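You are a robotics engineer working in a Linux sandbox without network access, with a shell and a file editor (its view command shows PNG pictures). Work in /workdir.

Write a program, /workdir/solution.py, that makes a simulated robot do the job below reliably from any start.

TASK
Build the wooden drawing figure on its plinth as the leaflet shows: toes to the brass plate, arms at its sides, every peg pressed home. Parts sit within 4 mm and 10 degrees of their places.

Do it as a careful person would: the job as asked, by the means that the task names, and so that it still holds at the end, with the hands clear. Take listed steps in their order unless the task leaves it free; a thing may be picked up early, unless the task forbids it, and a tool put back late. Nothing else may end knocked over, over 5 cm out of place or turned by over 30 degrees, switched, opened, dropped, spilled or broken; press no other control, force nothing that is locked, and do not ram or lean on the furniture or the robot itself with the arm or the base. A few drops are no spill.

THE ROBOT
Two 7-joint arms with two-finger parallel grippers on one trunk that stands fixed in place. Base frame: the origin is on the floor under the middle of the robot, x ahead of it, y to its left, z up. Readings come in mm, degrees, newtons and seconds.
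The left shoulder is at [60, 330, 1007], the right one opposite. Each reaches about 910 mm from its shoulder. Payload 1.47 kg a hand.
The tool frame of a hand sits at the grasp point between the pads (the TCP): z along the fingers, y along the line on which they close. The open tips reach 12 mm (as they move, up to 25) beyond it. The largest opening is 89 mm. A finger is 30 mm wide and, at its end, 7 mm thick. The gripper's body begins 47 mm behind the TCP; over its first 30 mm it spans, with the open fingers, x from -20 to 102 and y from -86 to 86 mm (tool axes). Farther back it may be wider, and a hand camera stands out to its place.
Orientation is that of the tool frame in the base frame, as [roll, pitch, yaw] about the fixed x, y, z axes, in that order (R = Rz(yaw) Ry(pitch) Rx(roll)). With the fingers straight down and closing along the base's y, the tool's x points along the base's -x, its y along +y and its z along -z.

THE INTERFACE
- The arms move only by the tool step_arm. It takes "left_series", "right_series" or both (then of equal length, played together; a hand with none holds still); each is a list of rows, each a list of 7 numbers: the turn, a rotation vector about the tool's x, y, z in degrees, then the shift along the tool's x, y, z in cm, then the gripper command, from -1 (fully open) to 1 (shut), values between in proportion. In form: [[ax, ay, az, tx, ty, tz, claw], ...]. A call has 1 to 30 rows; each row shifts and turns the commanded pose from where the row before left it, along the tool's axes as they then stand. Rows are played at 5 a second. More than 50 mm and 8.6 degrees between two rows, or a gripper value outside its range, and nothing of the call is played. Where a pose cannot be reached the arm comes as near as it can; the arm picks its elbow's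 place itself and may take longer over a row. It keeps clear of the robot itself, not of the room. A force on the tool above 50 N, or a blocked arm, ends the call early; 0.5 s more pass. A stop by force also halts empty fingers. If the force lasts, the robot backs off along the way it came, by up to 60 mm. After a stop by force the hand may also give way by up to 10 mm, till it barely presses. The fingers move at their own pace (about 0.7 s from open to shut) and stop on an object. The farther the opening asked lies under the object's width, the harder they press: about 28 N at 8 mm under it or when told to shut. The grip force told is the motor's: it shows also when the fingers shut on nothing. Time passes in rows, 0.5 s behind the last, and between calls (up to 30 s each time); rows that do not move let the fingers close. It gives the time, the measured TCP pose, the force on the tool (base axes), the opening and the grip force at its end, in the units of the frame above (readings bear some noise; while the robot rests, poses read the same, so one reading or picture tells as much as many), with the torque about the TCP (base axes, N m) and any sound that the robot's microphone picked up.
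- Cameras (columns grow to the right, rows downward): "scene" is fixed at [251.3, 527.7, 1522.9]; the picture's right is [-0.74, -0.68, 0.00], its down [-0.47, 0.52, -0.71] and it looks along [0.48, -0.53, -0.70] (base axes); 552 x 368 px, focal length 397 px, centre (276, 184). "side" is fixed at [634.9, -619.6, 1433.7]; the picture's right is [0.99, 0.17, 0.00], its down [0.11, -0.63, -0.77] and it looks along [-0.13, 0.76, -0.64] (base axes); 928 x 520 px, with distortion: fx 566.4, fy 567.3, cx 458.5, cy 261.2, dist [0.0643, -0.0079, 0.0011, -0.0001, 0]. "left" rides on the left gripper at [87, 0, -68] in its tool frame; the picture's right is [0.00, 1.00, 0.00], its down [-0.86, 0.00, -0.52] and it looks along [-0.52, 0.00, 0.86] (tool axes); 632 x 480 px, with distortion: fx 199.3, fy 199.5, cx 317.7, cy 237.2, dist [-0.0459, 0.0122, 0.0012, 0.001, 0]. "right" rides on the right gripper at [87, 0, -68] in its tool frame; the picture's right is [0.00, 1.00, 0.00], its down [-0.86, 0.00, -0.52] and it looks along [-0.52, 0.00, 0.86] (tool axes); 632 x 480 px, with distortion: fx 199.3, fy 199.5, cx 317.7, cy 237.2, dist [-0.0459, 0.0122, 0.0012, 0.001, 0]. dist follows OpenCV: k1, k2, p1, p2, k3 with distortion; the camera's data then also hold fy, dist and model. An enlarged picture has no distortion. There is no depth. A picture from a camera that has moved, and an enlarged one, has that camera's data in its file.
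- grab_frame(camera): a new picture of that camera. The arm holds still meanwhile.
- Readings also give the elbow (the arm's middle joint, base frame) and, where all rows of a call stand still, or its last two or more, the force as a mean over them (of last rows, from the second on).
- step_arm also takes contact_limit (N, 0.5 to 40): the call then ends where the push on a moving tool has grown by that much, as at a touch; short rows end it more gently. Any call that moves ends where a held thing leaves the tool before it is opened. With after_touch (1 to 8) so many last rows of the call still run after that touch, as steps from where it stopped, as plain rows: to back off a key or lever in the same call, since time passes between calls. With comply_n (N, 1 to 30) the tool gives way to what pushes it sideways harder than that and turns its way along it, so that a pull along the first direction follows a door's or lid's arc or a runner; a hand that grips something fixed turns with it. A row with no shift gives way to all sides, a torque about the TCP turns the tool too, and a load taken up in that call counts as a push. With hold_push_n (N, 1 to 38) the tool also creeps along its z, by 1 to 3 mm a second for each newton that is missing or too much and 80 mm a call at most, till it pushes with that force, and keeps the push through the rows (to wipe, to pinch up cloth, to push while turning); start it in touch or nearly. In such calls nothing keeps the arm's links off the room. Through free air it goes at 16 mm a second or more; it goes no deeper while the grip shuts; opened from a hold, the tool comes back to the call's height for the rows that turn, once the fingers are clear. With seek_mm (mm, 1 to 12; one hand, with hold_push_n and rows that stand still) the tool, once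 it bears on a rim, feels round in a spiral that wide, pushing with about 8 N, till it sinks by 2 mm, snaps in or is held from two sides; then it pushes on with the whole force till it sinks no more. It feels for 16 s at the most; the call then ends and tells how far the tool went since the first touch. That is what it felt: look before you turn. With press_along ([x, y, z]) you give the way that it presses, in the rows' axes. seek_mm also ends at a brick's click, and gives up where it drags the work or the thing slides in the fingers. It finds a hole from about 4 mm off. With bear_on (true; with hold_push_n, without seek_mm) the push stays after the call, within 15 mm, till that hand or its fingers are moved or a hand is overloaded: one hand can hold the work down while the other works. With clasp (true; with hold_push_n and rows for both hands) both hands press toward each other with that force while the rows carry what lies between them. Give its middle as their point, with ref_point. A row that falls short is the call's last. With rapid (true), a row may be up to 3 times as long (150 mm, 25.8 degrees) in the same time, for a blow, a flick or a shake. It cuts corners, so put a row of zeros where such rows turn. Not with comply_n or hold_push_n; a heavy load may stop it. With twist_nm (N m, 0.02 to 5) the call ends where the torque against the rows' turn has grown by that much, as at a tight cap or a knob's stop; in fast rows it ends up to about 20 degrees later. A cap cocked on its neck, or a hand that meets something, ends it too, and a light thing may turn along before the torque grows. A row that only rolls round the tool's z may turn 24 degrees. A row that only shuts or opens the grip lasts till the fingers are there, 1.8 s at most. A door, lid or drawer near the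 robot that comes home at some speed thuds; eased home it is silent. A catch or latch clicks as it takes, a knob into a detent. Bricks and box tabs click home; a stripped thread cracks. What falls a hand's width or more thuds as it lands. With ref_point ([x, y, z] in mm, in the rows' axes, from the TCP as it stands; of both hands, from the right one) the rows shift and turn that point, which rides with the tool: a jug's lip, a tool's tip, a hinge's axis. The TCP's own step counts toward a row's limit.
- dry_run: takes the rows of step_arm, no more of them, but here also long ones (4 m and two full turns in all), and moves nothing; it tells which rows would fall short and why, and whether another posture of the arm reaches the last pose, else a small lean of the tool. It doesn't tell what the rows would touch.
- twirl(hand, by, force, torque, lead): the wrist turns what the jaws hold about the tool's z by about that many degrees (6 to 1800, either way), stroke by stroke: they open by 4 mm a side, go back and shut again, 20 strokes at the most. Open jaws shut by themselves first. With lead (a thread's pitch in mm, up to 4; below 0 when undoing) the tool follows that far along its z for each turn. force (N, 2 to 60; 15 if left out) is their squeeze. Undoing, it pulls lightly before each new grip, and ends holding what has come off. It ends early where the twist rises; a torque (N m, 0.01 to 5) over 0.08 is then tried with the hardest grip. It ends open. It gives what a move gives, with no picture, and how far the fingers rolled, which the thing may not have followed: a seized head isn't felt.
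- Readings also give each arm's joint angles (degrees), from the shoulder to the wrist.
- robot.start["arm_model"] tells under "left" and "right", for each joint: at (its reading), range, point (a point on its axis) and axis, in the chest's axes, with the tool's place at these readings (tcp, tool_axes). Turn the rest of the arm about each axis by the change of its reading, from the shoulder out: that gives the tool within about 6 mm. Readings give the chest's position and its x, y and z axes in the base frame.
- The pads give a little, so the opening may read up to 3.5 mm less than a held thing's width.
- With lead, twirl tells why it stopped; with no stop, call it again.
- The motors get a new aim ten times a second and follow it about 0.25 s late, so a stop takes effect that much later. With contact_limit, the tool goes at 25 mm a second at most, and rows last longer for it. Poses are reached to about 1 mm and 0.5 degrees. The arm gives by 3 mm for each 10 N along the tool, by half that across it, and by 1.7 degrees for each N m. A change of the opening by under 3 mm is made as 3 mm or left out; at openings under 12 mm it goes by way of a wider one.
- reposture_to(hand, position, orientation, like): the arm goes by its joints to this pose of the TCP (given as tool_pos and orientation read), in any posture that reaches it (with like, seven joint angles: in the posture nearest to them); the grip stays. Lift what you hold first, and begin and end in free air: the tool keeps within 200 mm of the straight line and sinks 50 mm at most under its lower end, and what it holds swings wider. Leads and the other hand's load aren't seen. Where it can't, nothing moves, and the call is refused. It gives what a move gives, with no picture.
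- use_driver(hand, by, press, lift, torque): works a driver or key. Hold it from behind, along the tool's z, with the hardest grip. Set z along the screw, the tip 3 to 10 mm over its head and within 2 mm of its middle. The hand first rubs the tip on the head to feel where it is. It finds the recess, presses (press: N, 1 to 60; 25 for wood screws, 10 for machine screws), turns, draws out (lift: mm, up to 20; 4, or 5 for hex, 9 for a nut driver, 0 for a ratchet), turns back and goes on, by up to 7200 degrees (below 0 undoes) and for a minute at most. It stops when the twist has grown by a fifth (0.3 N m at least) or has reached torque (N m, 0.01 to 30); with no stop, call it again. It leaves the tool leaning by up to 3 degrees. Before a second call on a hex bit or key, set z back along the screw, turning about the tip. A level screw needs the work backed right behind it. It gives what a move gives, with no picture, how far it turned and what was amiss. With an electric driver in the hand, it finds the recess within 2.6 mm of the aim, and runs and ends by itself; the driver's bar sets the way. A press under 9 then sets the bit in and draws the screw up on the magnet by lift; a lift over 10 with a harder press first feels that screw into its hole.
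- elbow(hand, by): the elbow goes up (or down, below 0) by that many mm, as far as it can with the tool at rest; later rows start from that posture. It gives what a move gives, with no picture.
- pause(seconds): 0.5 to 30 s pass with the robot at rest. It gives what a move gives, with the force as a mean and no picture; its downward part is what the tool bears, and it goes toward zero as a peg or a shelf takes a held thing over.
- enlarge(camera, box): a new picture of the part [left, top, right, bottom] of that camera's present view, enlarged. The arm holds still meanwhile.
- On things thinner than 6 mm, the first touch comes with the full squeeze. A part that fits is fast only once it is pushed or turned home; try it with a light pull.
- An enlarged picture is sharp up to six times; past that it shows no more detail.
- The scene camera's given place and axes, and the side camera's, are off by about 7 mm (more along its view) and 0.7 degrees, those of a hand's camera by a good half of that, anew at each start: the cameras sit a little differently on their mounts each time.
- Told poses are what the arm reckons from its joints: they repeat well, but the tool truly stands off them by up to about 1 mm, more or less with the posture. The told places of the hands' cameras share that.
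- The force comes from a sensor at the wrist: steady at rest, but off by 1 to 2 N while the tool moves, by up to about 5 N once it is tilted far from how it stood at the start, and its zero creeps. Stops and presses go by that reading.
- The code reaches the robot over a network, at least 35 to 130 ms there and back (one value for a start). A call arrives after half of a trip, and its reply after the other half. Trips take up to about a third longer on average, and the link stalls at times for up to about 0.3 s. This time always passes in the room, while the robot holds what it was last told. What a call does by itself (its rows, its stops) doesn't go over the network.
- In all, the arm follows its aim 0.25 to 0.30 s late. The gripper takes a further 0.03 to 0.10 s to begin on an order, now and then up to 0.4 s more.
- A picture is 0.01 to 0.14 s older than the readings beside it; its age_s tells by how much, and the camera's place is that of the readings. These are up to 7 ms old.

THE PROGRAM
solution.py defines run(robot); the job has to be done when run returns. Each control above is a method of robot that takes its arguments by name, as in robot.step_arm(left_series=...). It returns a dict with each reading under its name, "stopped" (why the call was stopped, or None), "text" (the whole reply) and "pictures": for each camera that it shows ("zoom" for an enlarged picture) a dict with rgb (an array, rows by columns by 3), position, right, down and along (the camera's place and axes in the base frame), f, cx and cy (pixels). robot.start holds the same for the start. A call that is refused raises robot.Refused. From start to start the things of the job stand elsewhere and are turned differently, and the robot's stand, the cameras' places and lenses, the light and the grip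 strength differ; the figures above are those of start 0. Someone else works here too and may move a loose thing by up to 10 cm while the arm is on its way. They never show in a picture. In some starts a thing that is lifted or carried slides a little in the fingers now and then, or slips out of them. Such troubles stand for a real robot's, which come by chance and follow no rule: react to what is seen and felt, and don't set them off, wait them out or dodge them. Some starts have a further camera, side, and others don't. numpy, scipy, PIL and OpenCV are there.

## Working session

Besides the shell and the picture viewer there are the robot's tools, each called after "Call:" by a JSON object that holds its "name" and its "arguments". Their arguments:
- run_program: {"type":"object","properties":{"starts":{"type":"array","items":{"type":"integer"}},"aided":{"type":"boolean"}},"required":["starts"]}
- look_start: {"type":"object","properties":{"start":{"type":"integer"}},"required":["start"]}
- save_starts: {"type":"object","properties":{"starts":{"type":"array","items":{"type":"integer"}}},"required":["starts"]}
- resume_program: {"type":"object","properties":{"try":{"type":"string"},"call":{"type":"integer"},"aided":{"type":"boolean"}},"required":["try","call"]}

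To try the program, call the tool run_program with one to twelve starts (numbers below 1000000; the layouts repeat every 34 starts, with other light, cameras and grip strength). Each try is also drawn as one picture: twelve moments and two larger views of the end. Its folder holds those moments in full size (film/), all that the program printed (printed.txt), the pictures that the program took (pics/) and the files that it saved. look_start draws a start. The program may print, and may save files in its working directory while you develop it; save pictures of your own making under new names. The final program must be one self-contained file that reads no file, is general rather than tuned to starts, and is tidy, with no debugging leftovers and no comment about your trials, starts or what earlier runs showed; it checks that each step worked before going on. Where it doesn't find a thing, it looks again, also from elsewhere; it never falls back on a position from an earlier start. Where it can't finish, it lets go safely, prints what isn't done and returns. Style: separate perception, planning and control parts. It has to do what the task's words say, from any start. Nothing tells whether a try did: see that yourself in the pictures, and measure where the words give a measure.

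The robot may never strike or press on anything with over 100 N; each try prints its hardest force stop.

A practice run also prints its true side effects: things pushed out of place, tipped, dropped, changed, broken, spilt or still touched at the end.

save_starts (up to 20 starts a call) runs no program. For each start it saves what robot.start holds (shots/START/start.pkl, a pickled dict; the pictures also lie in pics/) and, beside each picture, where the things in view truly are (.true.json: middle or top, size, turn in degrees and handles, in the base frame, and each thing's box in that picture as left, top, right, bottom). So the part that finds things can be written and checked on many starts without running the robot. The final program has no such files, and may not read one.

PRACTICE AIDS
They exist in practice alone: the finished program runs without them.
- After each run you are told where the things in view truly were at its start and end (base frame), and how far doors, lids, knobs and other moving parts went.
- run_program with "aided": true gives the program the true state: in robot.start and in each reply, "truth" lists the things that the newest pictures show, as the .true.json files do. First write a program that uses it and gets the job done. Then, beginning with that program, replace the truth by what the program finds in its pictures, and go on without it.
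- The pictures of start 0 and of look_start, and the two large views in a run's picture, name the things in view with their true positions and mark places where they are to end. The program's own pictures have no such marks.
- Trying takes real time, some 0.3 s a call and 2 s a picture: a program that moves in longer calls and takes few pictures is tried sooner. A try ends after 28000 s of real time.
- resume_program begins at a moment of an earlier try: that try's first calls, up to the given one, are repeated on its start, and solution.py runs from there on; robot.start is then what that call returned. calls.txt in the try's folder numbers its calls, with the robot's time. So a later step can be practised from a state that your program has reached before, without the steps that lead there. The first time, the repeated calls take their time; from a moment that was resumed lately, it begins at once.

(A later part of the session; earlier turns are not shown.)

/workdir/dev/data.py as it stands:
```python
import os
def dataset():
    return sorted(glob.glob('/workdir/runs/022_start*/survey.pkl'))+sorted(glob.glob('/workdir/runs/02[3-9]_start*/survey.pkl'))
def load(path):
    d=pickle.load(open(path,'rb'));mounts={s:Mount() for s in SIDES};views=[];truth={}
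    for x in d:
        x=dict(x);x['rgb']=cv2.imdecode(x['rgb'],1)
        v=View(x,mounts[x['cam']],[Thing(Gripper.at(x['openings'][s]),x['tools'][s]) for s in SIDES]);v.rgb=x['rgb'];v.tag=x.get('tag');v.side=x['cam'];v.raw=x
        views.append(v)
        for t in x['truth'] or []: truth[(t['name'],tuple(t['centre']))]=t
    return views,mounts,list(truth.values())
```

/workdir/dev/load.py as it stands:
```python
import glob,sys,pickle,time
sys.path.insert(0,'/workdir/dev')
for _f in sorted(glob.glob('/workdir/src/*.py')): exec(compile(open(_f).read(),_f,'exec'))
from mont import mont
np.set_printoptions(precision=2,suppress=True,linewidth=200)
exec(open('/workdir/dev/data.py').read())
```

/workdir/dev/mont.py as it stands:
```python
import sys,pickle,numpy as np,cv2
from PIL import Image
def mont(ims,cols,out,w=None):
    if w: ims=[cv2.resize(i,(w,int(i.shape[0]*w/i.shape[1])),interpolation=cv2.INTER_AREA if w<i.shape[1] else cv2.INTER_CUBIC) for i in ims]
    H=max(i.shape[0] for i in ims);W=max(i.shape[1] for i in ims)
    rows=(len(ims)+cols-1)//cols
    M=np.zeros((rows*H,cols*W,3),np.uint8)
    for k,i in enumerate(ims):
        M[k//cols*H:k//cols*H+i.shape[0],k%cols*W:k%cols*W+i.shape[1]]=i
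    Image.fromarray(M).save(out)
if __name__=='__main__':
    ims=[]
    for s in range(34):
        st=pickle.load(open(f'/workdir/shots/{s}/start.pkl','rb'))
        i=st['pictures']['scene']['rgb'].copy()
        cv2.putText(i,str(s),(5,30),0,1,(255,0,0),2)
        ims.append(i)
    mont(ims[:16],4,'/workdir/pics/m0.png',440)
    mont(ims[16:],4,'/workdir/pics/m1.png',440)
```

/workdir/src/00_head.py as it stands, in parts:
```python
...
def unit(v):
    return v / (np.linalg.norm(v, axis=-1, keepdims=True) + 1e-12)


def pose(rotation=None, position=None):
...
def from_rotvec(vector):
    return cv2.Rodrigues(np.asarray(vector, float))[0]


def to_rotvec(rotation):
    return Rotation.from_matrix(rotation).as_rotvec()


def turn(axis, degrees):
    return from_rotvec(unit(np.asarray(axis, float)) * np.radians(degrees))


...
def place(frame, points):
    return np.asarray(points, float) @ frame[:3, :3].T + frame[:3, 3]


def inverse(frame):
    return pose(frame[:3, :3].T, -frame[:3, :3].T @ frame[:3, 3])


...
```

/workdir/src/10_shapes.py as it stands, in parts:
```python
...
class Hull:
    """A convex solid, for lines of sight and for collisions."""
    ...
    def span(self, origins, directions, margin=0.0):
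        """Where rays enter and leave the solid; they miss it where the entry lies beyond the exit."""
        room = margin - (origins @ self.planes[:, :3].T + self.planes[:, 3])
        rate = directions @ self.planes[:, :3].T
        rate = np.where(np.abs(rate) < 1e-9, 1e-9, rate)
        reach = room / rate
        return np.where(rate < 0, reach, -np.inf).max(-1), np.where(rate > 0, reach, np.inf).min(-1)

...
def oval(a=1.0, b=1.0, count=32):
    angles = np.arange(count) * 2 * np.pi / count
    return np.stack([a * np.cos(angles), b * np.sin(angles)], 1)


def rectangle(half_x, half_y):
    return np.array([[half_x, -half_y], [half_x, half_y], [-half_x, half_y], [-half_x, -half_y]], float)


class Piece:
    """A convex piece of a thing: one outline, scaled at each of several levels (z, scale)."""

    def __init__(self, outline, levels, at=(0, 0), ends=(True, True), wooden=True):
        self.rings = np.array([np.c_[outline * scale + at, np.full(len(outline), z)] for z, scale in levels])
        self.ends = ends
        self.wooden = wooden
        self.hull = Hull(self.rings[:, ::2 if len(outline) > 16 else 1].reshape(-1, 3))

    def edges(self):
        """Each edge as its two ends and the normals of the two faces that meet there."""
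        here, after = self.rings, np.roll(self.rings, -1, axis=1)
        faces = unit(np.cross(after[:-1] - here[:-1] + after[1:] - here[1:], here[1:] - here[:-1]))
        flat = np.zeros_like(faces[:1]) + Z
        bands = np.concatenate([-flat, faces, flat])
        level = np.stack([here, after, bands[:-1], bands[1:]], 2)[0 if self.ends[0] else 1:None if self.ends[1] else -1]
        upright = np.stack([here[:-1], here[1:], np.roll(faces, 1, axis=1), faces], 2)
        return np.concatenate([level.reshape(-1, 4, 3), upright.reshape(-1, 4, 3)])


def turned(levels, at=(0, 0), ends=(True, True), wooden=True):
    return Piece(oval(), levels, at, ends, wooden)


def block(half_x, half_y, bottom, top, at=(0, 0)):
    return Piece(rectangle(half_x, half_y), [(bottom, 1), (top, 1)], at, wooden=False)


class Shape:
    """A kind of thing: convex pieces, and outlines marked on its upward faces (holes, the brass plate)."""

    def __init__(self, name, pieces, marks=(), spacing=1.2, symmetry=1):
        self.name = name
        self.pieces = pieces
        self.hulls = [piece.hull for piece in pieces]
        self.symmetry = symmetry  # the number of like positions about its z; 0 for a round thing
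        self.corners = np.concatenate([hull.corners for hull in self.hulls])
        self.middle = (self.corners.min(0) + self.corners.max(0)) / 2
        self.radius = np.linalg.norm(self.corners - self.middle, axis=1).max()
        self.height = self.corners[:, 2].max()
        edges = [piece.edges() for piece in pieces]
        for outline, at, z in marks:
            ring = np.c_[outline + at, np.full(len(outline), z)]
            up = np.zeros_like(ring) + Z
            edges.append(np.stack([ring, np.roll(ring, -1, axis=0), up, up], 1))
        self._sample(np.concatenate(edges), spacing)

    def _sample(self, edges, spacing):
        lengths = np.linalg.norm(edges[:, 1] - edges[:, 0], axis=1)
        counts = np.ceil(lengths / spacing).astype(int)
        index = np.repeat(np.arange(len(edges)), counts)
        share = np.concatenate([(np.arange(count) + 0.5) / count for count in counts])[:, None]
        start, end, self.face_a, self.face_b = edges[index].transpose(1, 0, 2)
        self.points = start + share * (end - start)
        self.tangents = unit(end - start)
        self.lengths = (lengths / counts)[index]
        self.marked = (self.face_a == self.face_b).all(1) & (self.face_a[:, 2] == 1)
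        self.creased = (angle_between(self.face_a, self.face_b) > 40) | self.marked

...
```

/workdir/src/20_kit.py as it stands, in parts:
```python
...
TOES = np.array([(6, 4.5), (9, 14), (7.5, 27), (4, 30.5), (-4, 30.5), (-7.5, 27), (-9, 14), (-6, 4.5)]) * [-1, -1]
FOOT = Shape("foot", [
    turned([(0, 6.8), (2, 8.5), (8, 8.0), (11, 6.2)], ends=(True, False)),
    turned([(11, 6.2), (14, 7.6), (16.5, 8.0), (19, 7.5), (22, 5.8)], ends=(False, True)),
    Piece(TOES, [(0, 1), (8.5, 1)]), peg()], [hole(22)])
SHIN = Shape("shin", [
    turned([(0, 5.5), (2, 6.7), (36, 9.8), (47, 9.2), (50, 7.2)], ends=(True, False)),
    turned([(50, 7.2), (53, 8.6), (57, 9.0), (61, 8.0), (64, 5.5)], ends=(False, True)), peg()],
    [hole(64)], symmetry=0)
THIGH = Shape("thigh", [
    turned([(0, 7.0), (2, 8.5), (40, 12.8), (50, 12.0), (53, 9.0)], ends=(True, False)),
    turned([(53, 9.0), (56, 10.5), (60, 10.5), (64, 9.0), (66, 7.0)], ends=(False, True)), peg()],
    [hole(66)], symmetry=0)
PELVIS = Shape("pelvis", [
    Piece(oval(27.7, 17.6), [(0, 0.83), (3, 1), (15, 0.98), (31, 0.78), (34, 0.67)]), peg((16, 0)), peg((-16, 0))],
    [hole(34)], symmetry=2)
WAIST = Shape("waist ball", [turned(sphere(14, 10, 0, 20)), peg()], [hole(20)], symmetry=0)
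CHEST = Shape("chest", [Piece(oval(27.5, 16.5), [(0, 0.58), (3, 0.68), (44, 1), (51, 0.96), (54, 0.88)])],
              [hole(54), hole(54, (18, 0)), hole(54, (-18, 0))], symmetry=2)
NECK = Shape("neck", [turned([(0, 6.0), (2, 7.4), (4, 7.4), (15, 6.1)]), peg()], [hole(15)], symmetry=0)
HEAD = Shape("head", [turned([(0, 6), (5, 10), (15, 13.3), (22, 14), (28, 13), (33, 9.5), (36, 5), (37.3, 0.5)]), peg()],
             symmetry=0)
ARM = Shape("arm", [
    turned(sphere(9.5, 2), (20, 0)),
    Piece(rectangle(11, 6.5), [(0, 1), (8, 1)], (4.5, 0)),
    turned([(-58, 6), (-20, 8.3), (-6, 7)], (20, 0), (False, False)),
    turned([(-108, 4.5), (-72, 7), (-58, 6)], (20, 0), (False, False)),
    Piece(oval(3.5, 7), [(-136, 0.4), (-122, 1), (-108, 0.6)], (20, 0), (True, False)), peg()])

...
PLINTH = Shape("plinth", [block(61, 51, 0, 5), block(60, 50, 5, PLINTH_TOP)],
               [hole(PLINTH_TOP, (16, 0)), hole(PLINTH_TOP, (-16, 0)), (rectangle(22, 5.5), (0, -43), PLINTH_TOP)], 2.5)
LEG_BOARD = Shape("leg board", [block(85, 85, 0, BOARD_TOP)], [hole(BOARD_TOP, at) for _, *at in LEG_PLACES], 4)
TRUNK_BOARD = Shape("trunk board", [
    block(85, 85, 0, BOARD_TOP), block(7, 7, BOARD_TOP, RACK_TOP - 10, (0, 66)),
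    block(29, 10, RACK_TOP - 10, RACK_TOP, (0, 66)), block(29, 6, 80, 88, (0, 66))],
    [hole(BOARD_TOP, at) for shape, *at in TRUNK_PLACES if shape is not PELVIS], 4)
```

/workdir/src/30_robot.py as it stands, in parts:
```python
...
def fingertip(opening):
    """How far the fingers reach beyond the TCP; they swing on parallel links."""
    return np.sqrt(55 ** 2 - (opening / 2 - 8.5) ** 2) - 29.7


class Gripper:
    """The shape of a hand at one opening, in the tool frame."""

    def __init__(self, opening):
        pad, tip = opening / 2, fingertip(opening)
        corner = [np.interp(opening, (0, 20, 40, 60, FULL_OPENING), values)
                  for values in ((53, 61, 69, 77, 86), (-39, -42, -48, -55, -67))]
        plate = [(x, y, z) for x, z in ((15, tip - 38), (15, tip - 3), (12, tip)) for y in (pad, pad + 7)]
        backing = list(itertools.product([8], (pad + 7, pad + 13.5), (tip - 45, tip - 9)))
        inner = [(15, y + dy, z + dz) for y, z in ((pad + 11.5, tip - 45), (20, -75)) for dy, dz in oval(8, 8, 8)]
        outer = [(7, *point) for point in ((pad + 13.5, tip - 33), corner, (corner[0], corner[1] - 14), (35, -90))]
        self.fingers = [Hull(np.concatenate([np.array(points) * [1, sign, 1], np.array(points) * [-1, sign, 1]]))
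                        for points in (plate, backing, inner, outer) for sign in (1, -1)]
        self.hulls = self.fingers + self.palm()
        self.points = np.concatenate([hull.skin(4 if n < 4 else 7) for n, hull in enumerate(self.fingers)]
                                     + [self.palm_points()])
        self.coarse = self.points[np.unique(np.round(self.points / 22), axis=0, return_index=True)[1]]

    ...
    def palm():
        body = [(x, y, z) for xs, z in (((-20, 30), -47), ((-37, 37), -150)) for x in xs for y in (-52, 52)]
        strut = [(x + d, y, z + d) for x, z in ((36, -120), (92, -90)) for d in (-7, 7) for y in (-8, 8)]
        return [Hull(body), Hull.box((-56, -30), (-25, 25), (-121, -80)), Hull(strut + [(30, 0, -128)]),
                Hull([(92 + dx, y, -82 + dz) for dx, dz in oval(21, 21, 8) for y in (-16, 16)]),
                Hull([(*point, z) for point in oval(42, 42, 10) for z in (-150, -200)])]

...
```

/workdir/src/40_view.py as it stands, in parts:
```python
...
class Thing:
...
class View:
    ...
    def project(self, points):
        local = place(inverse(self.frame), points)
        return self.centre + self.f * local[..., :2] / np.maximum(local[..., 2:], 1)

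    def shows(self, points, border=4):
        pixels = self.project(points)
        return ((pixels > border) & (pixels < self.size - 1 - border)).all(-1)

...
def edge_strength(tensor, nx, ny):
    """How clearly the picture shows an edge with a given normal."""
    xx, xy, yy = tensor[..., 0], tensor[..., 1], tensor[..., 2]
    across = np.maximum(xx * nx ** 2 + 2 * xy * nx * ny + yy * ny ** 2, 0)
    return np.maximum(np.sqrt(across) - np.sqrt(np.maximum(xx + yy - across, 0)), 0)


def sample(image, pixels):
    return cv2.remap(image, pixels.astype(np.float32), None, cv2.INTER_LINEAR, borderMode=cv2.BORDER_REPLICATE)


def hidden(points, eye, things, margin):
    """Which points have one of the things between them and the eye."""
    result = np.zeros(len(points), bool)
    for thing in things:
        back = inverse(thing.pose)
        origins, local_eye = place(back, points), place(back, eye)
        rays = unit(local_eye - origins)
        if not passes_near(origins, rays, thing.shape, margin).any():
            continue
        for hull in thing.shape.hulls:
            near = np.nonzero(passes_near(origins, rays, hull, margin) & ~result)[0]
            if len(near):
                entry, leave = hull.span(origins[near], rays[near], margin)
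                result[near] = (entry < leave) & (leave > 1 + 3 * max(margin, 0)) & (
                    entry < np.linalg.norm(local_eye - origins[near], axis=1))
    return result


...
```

View /workdir/pics/a.png

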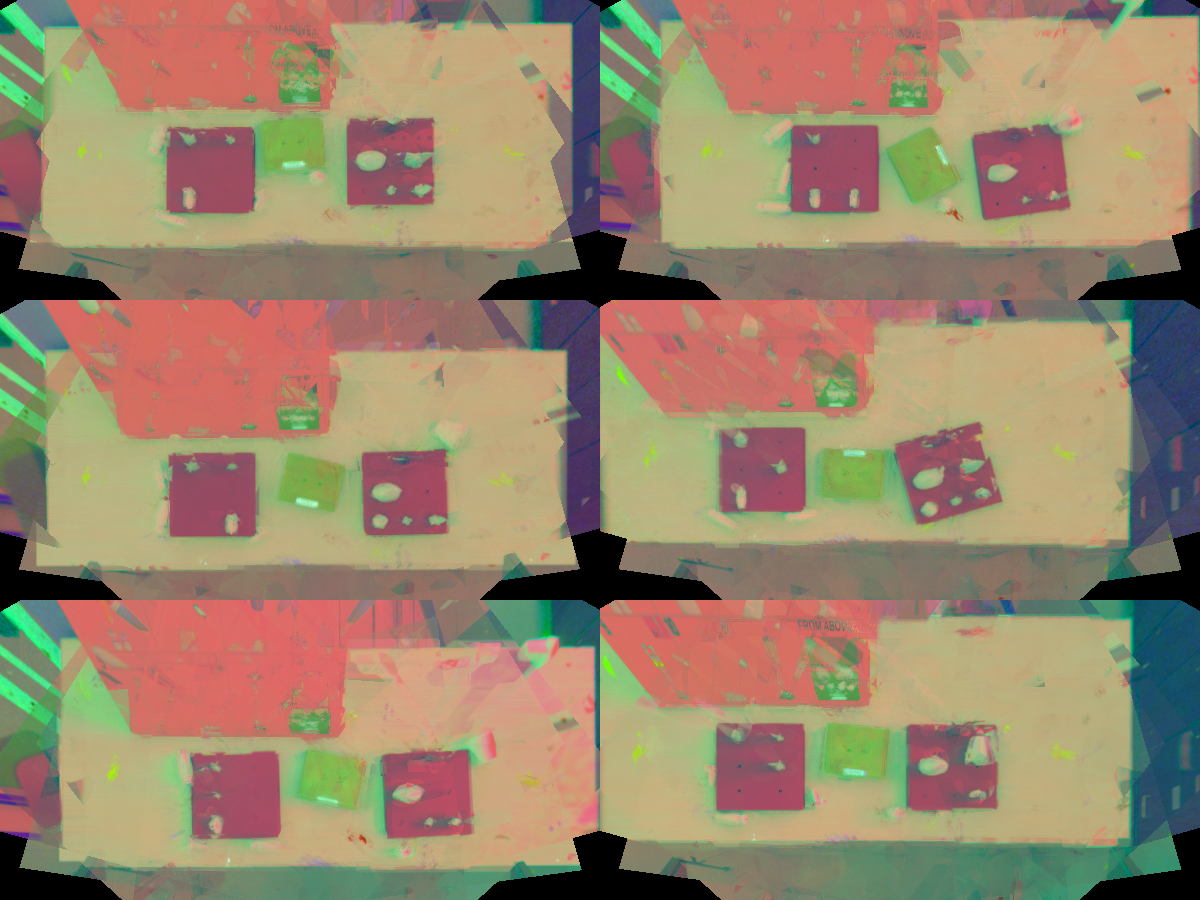

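```bash
cd /workdir; cat > src/42_fit.py <<'E'


def outline(shape, eye, count):
    """Samples of the edges of a shape that show from an eye in its own frame: points and directions along them."""
    rays = unit(eye - shape.points)
    a, b = np.sum(shape.face_a * rays, axis=1), np.sum(shape.face_b * rays, axis=1)
    rim = a * b < 0
    chosen = np.nonzero(rim | shape.creased & (np.minimum(a, b) > 0.2))[0]
    weights = shape.lengths[chosen] * np.linalg.norm(np.cross(shape.tangents[chosen], rays[chosen]), axis=1)
    total = np.cumsum(weights * np.where(rim[chosen] | shape.marked[chosen], 1, 0.6))
    count = int(min(count, total[-1] / 0.8))
    chosen = chosen[np.searchsorted(total, (np.arange(count) + 0.5) * total[-1] / count)]
    for n, hull in enumerate(shape.hulls):
        entry, leave = hull.span(shape.points[chosen], rays[chosen], 0.15)
        chosen = chosen[(shape.owners[chosen] == n) | (entry >= leave) | (leave < 0.6)]
    round_rim = unit(np.cross(shape.face_a[chosen] + shape.face_b[chosen], rays[chosen]))
    return shape.points[chosen], np.where(shape.creased[chosen, None], shape.tangents[chosen], round_rim), total[-1] / count


class Trace:
    """The edges of one thing that one view should show."""

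    def __init__(self, thing, view, others, count=150):
        self.thing, self.view = thing, view
        points, tangents, self.spacing = outline(thing.shape, place(inverse(thing.pose), view.eye), count)
        world = place(thing.pose, points)
        keep = view.shows(world)
        covers = [cover for cover in others if cover is not thing]
        keep[keep] = ~hidden(world[keep], view.eye, covers, 0.3)
        if thing.shape.name != "fingers":
            keep[keep] = ~hidden(world[keep], view.eye, view.grippers, 1.0)
        self.points, self.tangents = points[keep], tangents[keep]

    def __len__(self):
        return len(self.points)

    def search(self, reach):
        """For each sample: its normal in the picture, and the offset and clearness of the best edge within reach (px)."""
        view, frame = self.view, self.thing.pose
        pixels = view.project(place(frame, self.points))
        along = unit(view.project(place(frame, self.points + 0.1 * self.tangents)) - pixels)
        normals = along[:, ::-1] * [1, -1]
        step = max(0.5, reach / 24)
        offsets = np.arange(-int(reach / step) - 1, int(reach / step) + 2) * step
        line = pixels[:, None] + offsets[:, None] * normals[:, None]
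        tensor = sum(sample(view.tensor, line + side * along[:, None]) for side in (-1.2, 0, 1.2)) / 3
        strength = edge_strength(tensor, normals[:, :1], normals[:, 1:])
        before, middle, after = strength[:, :-2], strength[:, 1:-1], strength[:, 2:]
        clearness = np.where((middle >= before) & (middle > after), middle ** 2 / (middle ** 2 + (2 * view.grain) ** 2), 0)
        best = np.argmax(clearness * middle ** 0.3 * np.exp(-(offsets[1:-1] / reach) ** 2), axis=1)
        before, middle, after, clearness = (v[np.arange(len(best)), best] for v in (before, middle, after, clearness))
        fraction = np.clip(0.5 * (before - after) / np.minimum(before - 2 * middle + after, -1e-9), -0.5, 0.5)
        return normals, offsets[best + 1] + step * fraction, clearness

    def equations(self, reach):
        """How the offsets change with the thing's and with the camera's pose; the offsets; their weights."""
        view, scale = self.view, self.view.scale(self.thing.middle)
        reach = max(reach * scale, 1.5)
        normals, offsets, clearness = self.search(reach)
        world = place(self.thing.pose, self.points)
        local = place(inverse(view.frame), world)
        slope = np.c_[normals, -np.sum(normals * local[:, :2], axis=1) / local[:, 2]] * view.f / local[:, 2:]
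        pull = slope @ view.frame[:3, :3].T
        weights = (clearness / (1 + (3 * offsets / reach) ** 2) * min(1, self.spacing / 3) / (0.4 ** 2 + (0.25 * scale) ** 2))
        return (np.c_[pull, np.cross(world - self.thing.middle, pull)], -np.c_[slope, np.cross(local, slope)],
                offsets, weights)

    def matches(self, tolerance):
        """For each sample, from 0 to 1, how well the picture bears it out."""
        tolerance = np.hypot(tolerance * self.view.scale(self.thing.middle), 0.7)
        _, offsets, clearness = self.search(1.6 * tolerance)
        return clearness * np.exp(-0.5 * (offsets / tolerance) ** 4)


def traces(things, views, others, count=150):
    found = [Trace(thing, view, others, count) for thing in things for view in views
             if view.shows(thing.middle, -thing.shape.radius * view.scale(thing.middle))]
    return [trace for trace in found if len(trace) > 5]


def agreement(thing, views, others, tolerance=0.5):
    """The share of a thing's edges that the pictures bear out; things that hardly show get little."""
    found = [trace.matches(tolerance) for trace in traces([thing], views, others)]
    return float(sum(matches.sum() for matches in found) / (sum(map(len, found)) + 8))


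@dataclass
class Tie:
    """What is known of a thing's pose beforehand: a pose on a parent (or in the room), and its play along own axes."""
    thing: Thing
    expected: np.ndarray
    play: tuple  # three lengths and three angles
    parent: Thing = None
    axes: np.ndarray = field(default_factory=lambda: np.eye(3))  # those of the play, in the expected frame

    def equations(self):
        expected = self.expected if self.parent is None else self.parent.pose @ self.expected
        at = self.thing.pose[:3, 3]
        error = np.r_[expected[:3, 3] - at, to_rotvec(expected[:3, :3] @ self.thing.pose[:3, :3].T)]
        weigh = np.kron(np.eye(2), (expected[:3, :3] @ self.axes).T) / np.r_[self.play[:3], np.radians(self.play[3:])][:, None]
        blocks = [(self.thing, 1)] + ([] if self.parent is None else [(self.parent, -1)])
        return [(thing, sign * weigh @ carried(at - thing.middle)) for thing, sign in blocks], weigh @ error


def carried(lever):
    """How a shift and a turn of a body move a frame at the end of a lever."""
    result = np.eye(6)
    result[:3, 3:] = np.cross(lever, np.eye(3))
    return result


class Adjustment:
    """Moves things, and within their play the cameras, till the models' edges lie on the pictures' edges."""

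    ARM_PLAY = np.r_[[0.7] * 3, np.radians([0.1] * 3)]
    MOUNT_PLAY = np.r_[[3.0] * 3, np.radians([0.35] * 3)]

    def __init__(self, things, views, others=(), ties=(), loose_views=(), mounts=(), fixed=()):
        self.things, self.views, self.others, self.ties = list(things), list(views), list(others), list(ties)
        self.fixed = list(fixed)  # pairs of a thing that is surely in its place and the view that shows it
        self.cameras = [(view, self.ARM_PLAY) for view in loose_views] + [(mount, self.MOUNT_PLAY) for mount in mounts]
        unknowns = self.things + [camera for camera, _ in self.cameras]
        self.columns = {unknown: slice(6 * n, 6 * n + 6) for n, unknown in enumerate(unknowns)}
        self.size = 6 * len(unknowns)

    def run(self, reaches=(3, 2, 1.5, 1, 0.8, 0.8), count=150):
        for n, reach in enumerate(reaches):
            if n % 3 == 0:
                found = traces(self.things, self.views, self.things + self.others, count)
                found += [Trace(thing, view, [], 300) for thing, view in self.fixed]
            self._step(found, reach)
        return self

    def _step(self, found, reach):
        self.matrix, self.vector = np.zeros((self.size, self.size)), np.zeros(self.size)
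        for trace in found:
            by_thing, by_camera, offsets, weights = trace.equations(reach)
            root = np.sqrt(weights)[:, None]
            self._add([(trace.thing, by_thing * root), (trace.view, by_camera * root),
                       (trace.view.mount, by_camera * root)], offsets * root[:, 0])
        for tie in self.ties:
            self._add(*tie.equations())
        for camera, play in self.cameras:
            self._add([(camera, np.diag(1 / play))], -np.r_[camera.correction[:3, 3], to_rotvec(camera.correction[:3, :3])] / play)
        for thing in self.things:
            self._add([(thing, np.diag([1, 1, 1] + [thing.shape.radius] * 3) / 4)], np.zeros(6))
        change = np.linalg.solve(self.matrix, self.vector)
        for thing in self.things:
            shift, spin = np.split(change[self.columns[thing]], 2)
            rotation = from_rotvec(spin) @ thing.pose[:3, :3]
            thing.pose = pose(rotation, thing.middle + shift - rotation @ thing.shape.middle)
        for camera, _ in self.cameras:
            shift, spin = np.split(change[self.columns[camera]], 2)
            camera.correction = camera.correction @ pose(from_rotvec(spin), shift)

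    def _add(self, blocks, errors):
        blocks = [(self.columns[unknown], block) for unknown, block in blocks if unknown in self.columns]
        for rows, a in blocks:
            self.vector[rows] += a.T @ errors
            for columns, b in blocks:
                self.matrix[rows, columns] += a.T @ b
E
python3 - <<'E'
s=open('/workdir/src/10_shapes.py').read()
a=s.index('class Piece:');b=s.index('    def edges(self)')
s=s[:a]+'''class Piece:
    """A convex piece of a thing, given by its outlines at several levels (z, outline)."""

    def __init__(self, levels, at=(0, 0), ends=(True, True)):
        self.rings = np.array([np.c_[ring + at, np.full(len(ring), z)] for z, ring in levels])
        self.ends = ends  # whether its bottom and its top show as edges
        self.hull = Hull(self.rings[:, ::2 if self.rings.shape[1] > 16 else 1].reshape(-1, 3))

'''+s[b:]
a=s.index('def turned(');b=s.index('class Shape:')
s=s[:a]+'''def turned(levels, at=(0, 0), ends=(True, True)):
    """A round piece from levels (z, radius), or an oval one from levels (z, half width, half depth)."""
    return Piece([(z, oval(radii[0], radii[-1])) for z, *radii in levels], at, ends)


def block(half_x, half_y, bottom, top, at=(0, 0)):
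    return Piece([(z, rectangle(half_x, half_y)) for z in (bottom, top)], at)


'''+s[b:]
s=s.replace("self._sample(np.concatenate(edges), spacing)","owners = np.repeat(np.arange(len(edges)), list(map(len, edges)))\n        self._sample(np.concatenate(edges), owners, spacing)")
s=s.replace("def _sample(self, edges, spacing):","def _sample(self, edges, owners, spacing):")
s=s.replace("        self.points = start +","        self.owners = owners[index]\n        self.points = start +")
open('/workdir/src/10_shapes.py','w').write(s)
s=open('/workdir/src/20_kit.py').read()
s=s.replace(", wooden=False","")
s=s.replace("Piece(TOES, [(0, 1), (8.5, 1)])","Piece([(0, TOES), (8.5, TOES)])")
s=s.replace("Piece(oval(27.7, 17.6), [(0, 0.83), (3, 1), (15, 0.98), (31, 0.78), (34, 0.67)])","turned([(0, 23, 14.6), (3, 27.7, 17.6), (15, 27.1, 17.2), (31, 21.6, 13.7), (34, 18.6, 11.8)])")
s=s.replace("Piece(oval(27.5, 16.5), [(0, 0.58), (3, 0.68), (44, 1), (51, 0.96), (54, 0.88)])","turned([(0, 16, 9.6), (3, 18.7, 11.2), (44, 27.5, 16.5), (51, 26.4, 15.8), (54, 24.2, 14.5)])")
s=s.replace("Piece(rectangle(11, 6.5), [(0, 1), (8, 1)], (4.5, 0))","block(11, 6.5, 0, 8, (4.5, 0))")
s=s.replace("Piece(oval(3.5, 7), [(-136, 0.4), (-122, 1), (-108, 0.6)], (20, 0), (True, False))","turned([(-136, 1.4, 2.8), (-122, 3.5, 7), (-108, 2.1, 4.2)], (20, 0), (True, False))")
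s+='''LEAFLET = Shape("leaflet", [Piece([(0, rectangle(210, 96.5)), (265, rectangle(210, 2) + (0, 38))])], spacing=8)
'''
open('/workdir/src/20_kit.py','w').write(s)
s=open('/workdir/src/30_robot.py').read()
s=s.replace("        self.hulls = self.fingers + self.palm()\n","        self.hulls = self.fingers + self.palm()\n        self.middle, self.radius = np.array([15.0, 0, -85]), 135\n")
s=s.replace('''class Gripper:''','''def finger_plates(opening):
    """The two flat fingertips, as a shape to match in a picture."""
    tip = fingertip(opening)
    levels = [(tip - 38, rectangle(15, 3.5)), (tip - 3, rectangle(15, 3.5)), (tip, rectangle(12, 3.5))]
    return Shape("fingers", [Piece(levels, (0, sign * (opening / 2 + 3.5)), (False, True)) for sign in (1, -1)])


class Gripper:''')
open('/workdir/src/30_robot.py','w').write(s)
E
cat >> dev/data.py <<'E'
SHAPES={'wooden foot':FOOT,'wooden shin':SHIN,'wooden thigh':THIGH,'wooden pelvis':PELVIS,'waist ball':WAIST,'wooden chest piece':CHEST,'wooden neck':NECK,'wooden head':HEAD,'wooden arm':ARM,'figure plinth':PLINTH,'leg board':LEG_BOARD,'trunk board':TRUNK_BOARD,'figure leaflet':LEAFLET}
def from_truth(t):
    sh=SHAPES[t['name']];R=turn(Z,t['yaw']);return Thing(sh,pose(R,np.array(t['centre'])-R@sh.middle))
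def overlay(v,things,others=(),k=1,tol=0.5,crop=None,count=300):
    im=cv2.resize(v.rgb,None,fx=k,fy=k,interpolation=cv2.INTER_CUBIC)
    for t in things:
        tr=Trace(t,v,list(things)+list(others),count)
        if len(tr)==0: continue
        px=(v.project(place(t.pose,tr.points))+.5)*k-.5;m=tr.matches(tol)
        for p,q in zip(px,m): cv2.circle(im,(int(p[0]*16),int(p[1]*16)),12,(0,255,0) if q>.5 else (255,0,80),-1,cv2.LINE_AA,4)
    if crop is not None:
        c=(v.project(crop[0])+.5)*k;r=int(crop[1]*v.scale(crop[0])*k)
        im=cv2.getRectSubPix(im,(2*r,2*r),(float(int(c[0]))-.5,float(int(c[1]))-.5))
    return im
E
python3 - <<'E'
exec(open('dev/load.py').read())
views,mounts,truth=load(dataset()[0])
things=[from_truth(t) for t in truth if t['tilt']<3]
sv=[v for v in views if v.tag=='survey']
fix=[t for t in things if t.shape in(PLINTH,LEG_BOARD,TRUNK_BOARD,LEAFLET)]
ties=[Tie(t,t.pose.copy(),(50,50,.3,.05,.05,20)) for t in fix]
t0=time.time()
Adjustment(fix,sv,things,ties,mounts=mounts.values()).run((10,8,6,4,3,2))
Adjustment(things,sv,[],ties,mounts=mounts.values(),loose_views=sv).run()
print(time.time()-t0)
for m in mounts.values(): print(m.correction[:3,3],np.degrees(to_rotvec(m.correction[:3,:3])))
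for t,tt in zip(things,[t for t in truth if t['tilt']<3]): print(t.shape.name,t.middle-tt['centre'],round(agreement(t,sv,things),2))
mont([overlay(v,things) for v in [sv[i] for i in (0,2,4,7)]],2,'pics/a.png')
E
```

```text
Traceback (most recent call last):
  File "<stdin>", line 3, in <module>
  File "<string>", line 14, in from_truth
KeyError: 'drive roller'
```

View /workdir/pics/a.png

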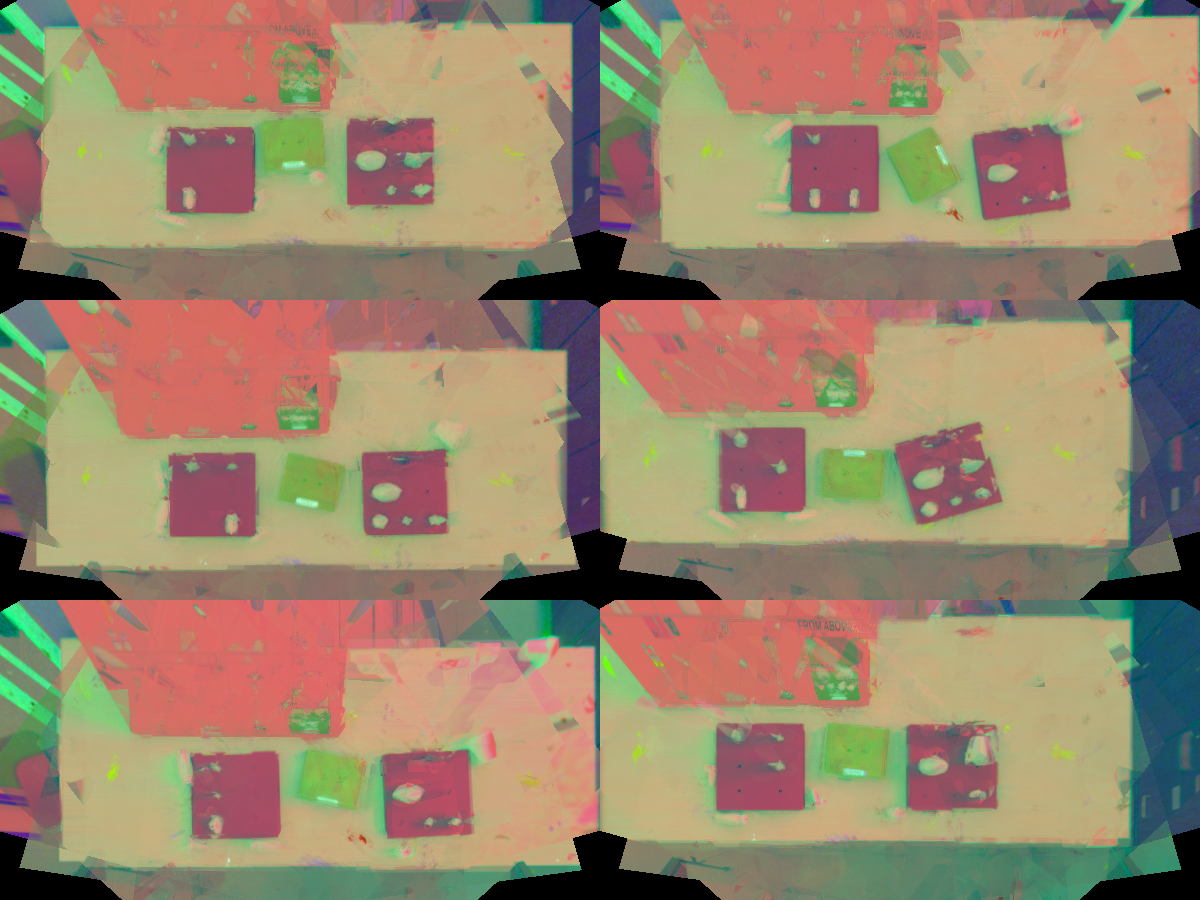

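```bash
cd /workdir; python3 - <<'E'
exec(open('dev/load.py').read())
seen={}
for p in dataset():
    for x in pickle.load(open(p,'rb')):
        for t in x['truth']:
            if t['name'] not in SHAPES: seen.setdefault(t['name'],t)
for t in seen.values(): print(t['name'],t['centre'],t['size'])
E
sed -i "s/for t in x\['truth'\] or \[\]: truth/for t in [t for t in x['truth'] or [] if t['name'] in SHAPES]: truth/" dev/data.py
cat > dev/t1.py <<'E'
exec(open('dev/load.py').read())
views,mounts,truth=load(dataset()[0])
things=[from_truth(t) for t in truth if t['tilt']<3]
sv=[v for v in views if v.tag=='survey']
fix=[t for t in things if t.shape in(PLINTH,LEG_BOARD,TRUNK_BOARD,LEAFLET)]
ties=[Tie(t,t.pose.copy(),(50,50,.3,.05,.05,20)) for t in fix]
t0=time.time()
Adjustment(fix,sv,things,ties,mounts=mounts.values()).run((10,8,6,4,3,2))
Adjustment(things,sv,[],ties,mounts=mounts.values(),loose_views=sv).run()
print(time.time()-t0)
for m in mounts.values(): print(m.correction[:3,3],np.degrees(to_rotvec(m.correction[:3,:3])))
for t,tt in zip(things,[t for t in truth if t['tilt']<3]): print(t.shape.name,t.middle-tt['centre'],round(agreement(t,sv,things),2))
mont([overlay(v,things) for v in [sv[i] for i in (0,2,4,7)]],2,'pics/a.png')
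E
python3 dev/t1.py
```

```text
drive roller [629.0, 287.0, 448.0] [54.0, 116.0, 54.0]
thumb nut [643.0, -327.0, 425.0] [25.0, 25.0, 15.0]
0.6593379974365234
[0. 0. 0.] [0. 0. 0.]
[0. 0. 0.] [0. 0. 0.]
plinth [0. 0. 0.] 0.0
pelvis [0. 0. 0.] 0.0
arm [0. 0. 0.] 0.0
arm [0. 0. 0.] 0.0
foot [0. 0. 0.] 0.0
thigh [0. 0. 0.] 0.0
shin [0. 0. 0.] 0.0
chest [0. 0. 0.] 0.0
neck [0. 0. 0.] 0.0
head [0. 0. 0.] 0.0
leg board [0. 0. 0.] 0.0
trunk board [0. 0. 0.] 0.0
leaflet [0. 0. 0.] 0.0
```

View /workdir/pics/a.png

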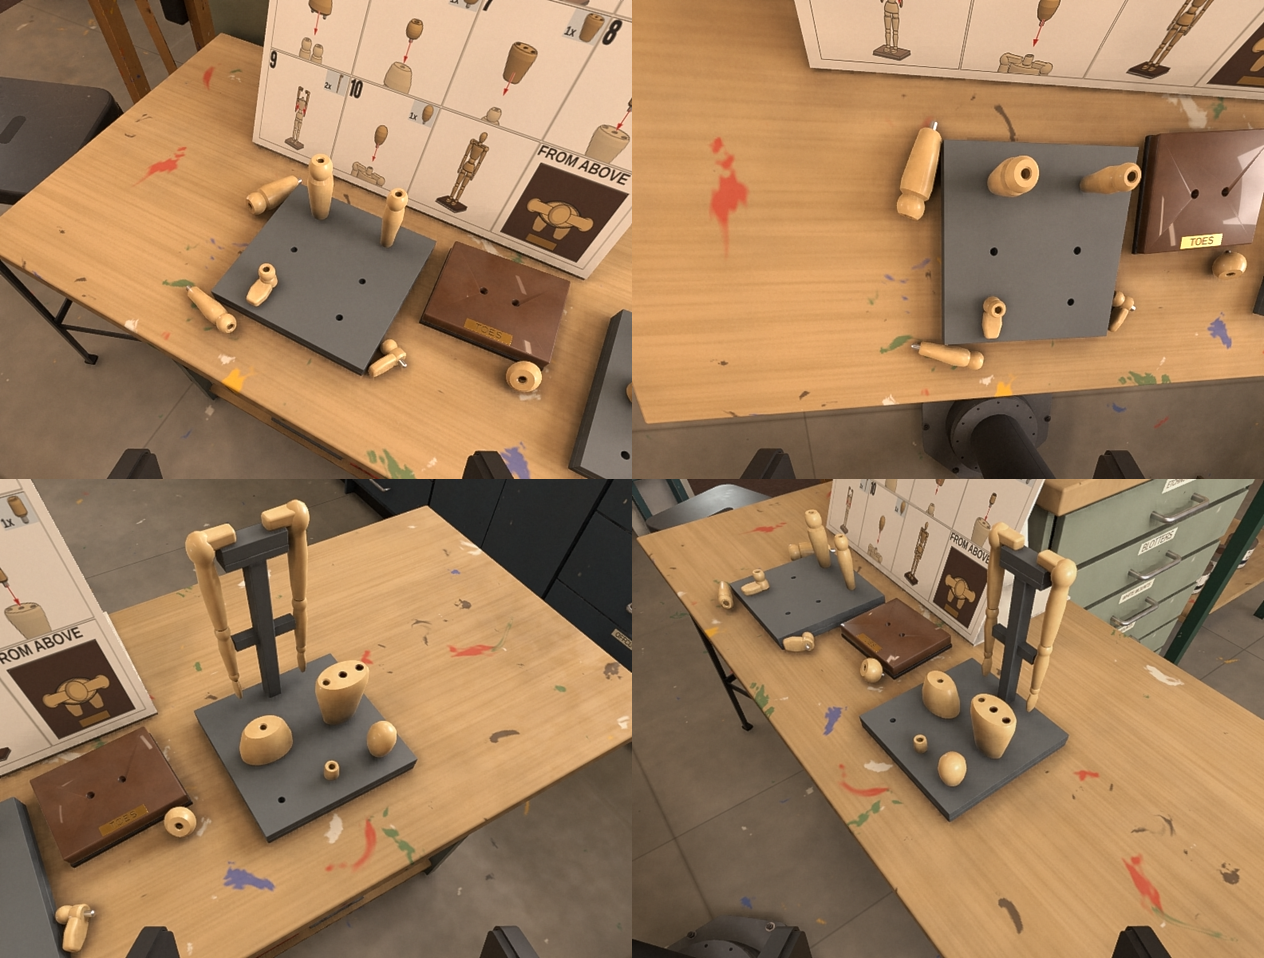

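```bash
cd /workdir; python3 - <<'E'
s=open('/workdir/src/40_view.py').read()
s=s.replace("""                result[near] = (entry < leave) & (leave > 1 + 3 * max(margin, 0)) & (
                    entry < np.linalg.norm(local_eye - origins[near], axis=1))
""","""                distance = np.linalg.norm(local_eye - origins[near], axis=1)
                result[near] = (entry < leave) & (leave > 1 + 3 * max(margin, 0)) & (leave < distance)
""")
open('/workdir/src/40_view.py','w').write(s)
E
python3 dev/t1.py
```

```text
1.188323974609375
[ 0.66 -2.46  2.6 ] [ 0.44 -0.17 -0.34]
[-2.55 -1.83  3.58] [0.09 0.04 0.07]
plinth [ 1.41  0.95 -1.48] 0.66
pelvis [ 1.38  0.11 -1.28] 0.9
arm [ 0.77 -0.17 -0.5 ] 0.64
arm [ 0.93 -0.05 -0.59] 0.64
foot [ 0.82  1.68 -0.83] 0.65
thigh [ 0.79  1.26 -0.65] 0.53
shin [ 1.18  1.21 -0.45] 0.66
chest [ 1.2  -0.31 -0.77] 0.76
neck [ 0.19 -0.5  -0.44] 0.82
head [ 0.85 -0.83  0.5 ] 0.93
leg board [ 0.92  1.63 -0.67] 0.85
trunk board [ 0.48  0.01 -0.46] 0.74
leaflet [2.42 1.04 2.78] 0.77
```

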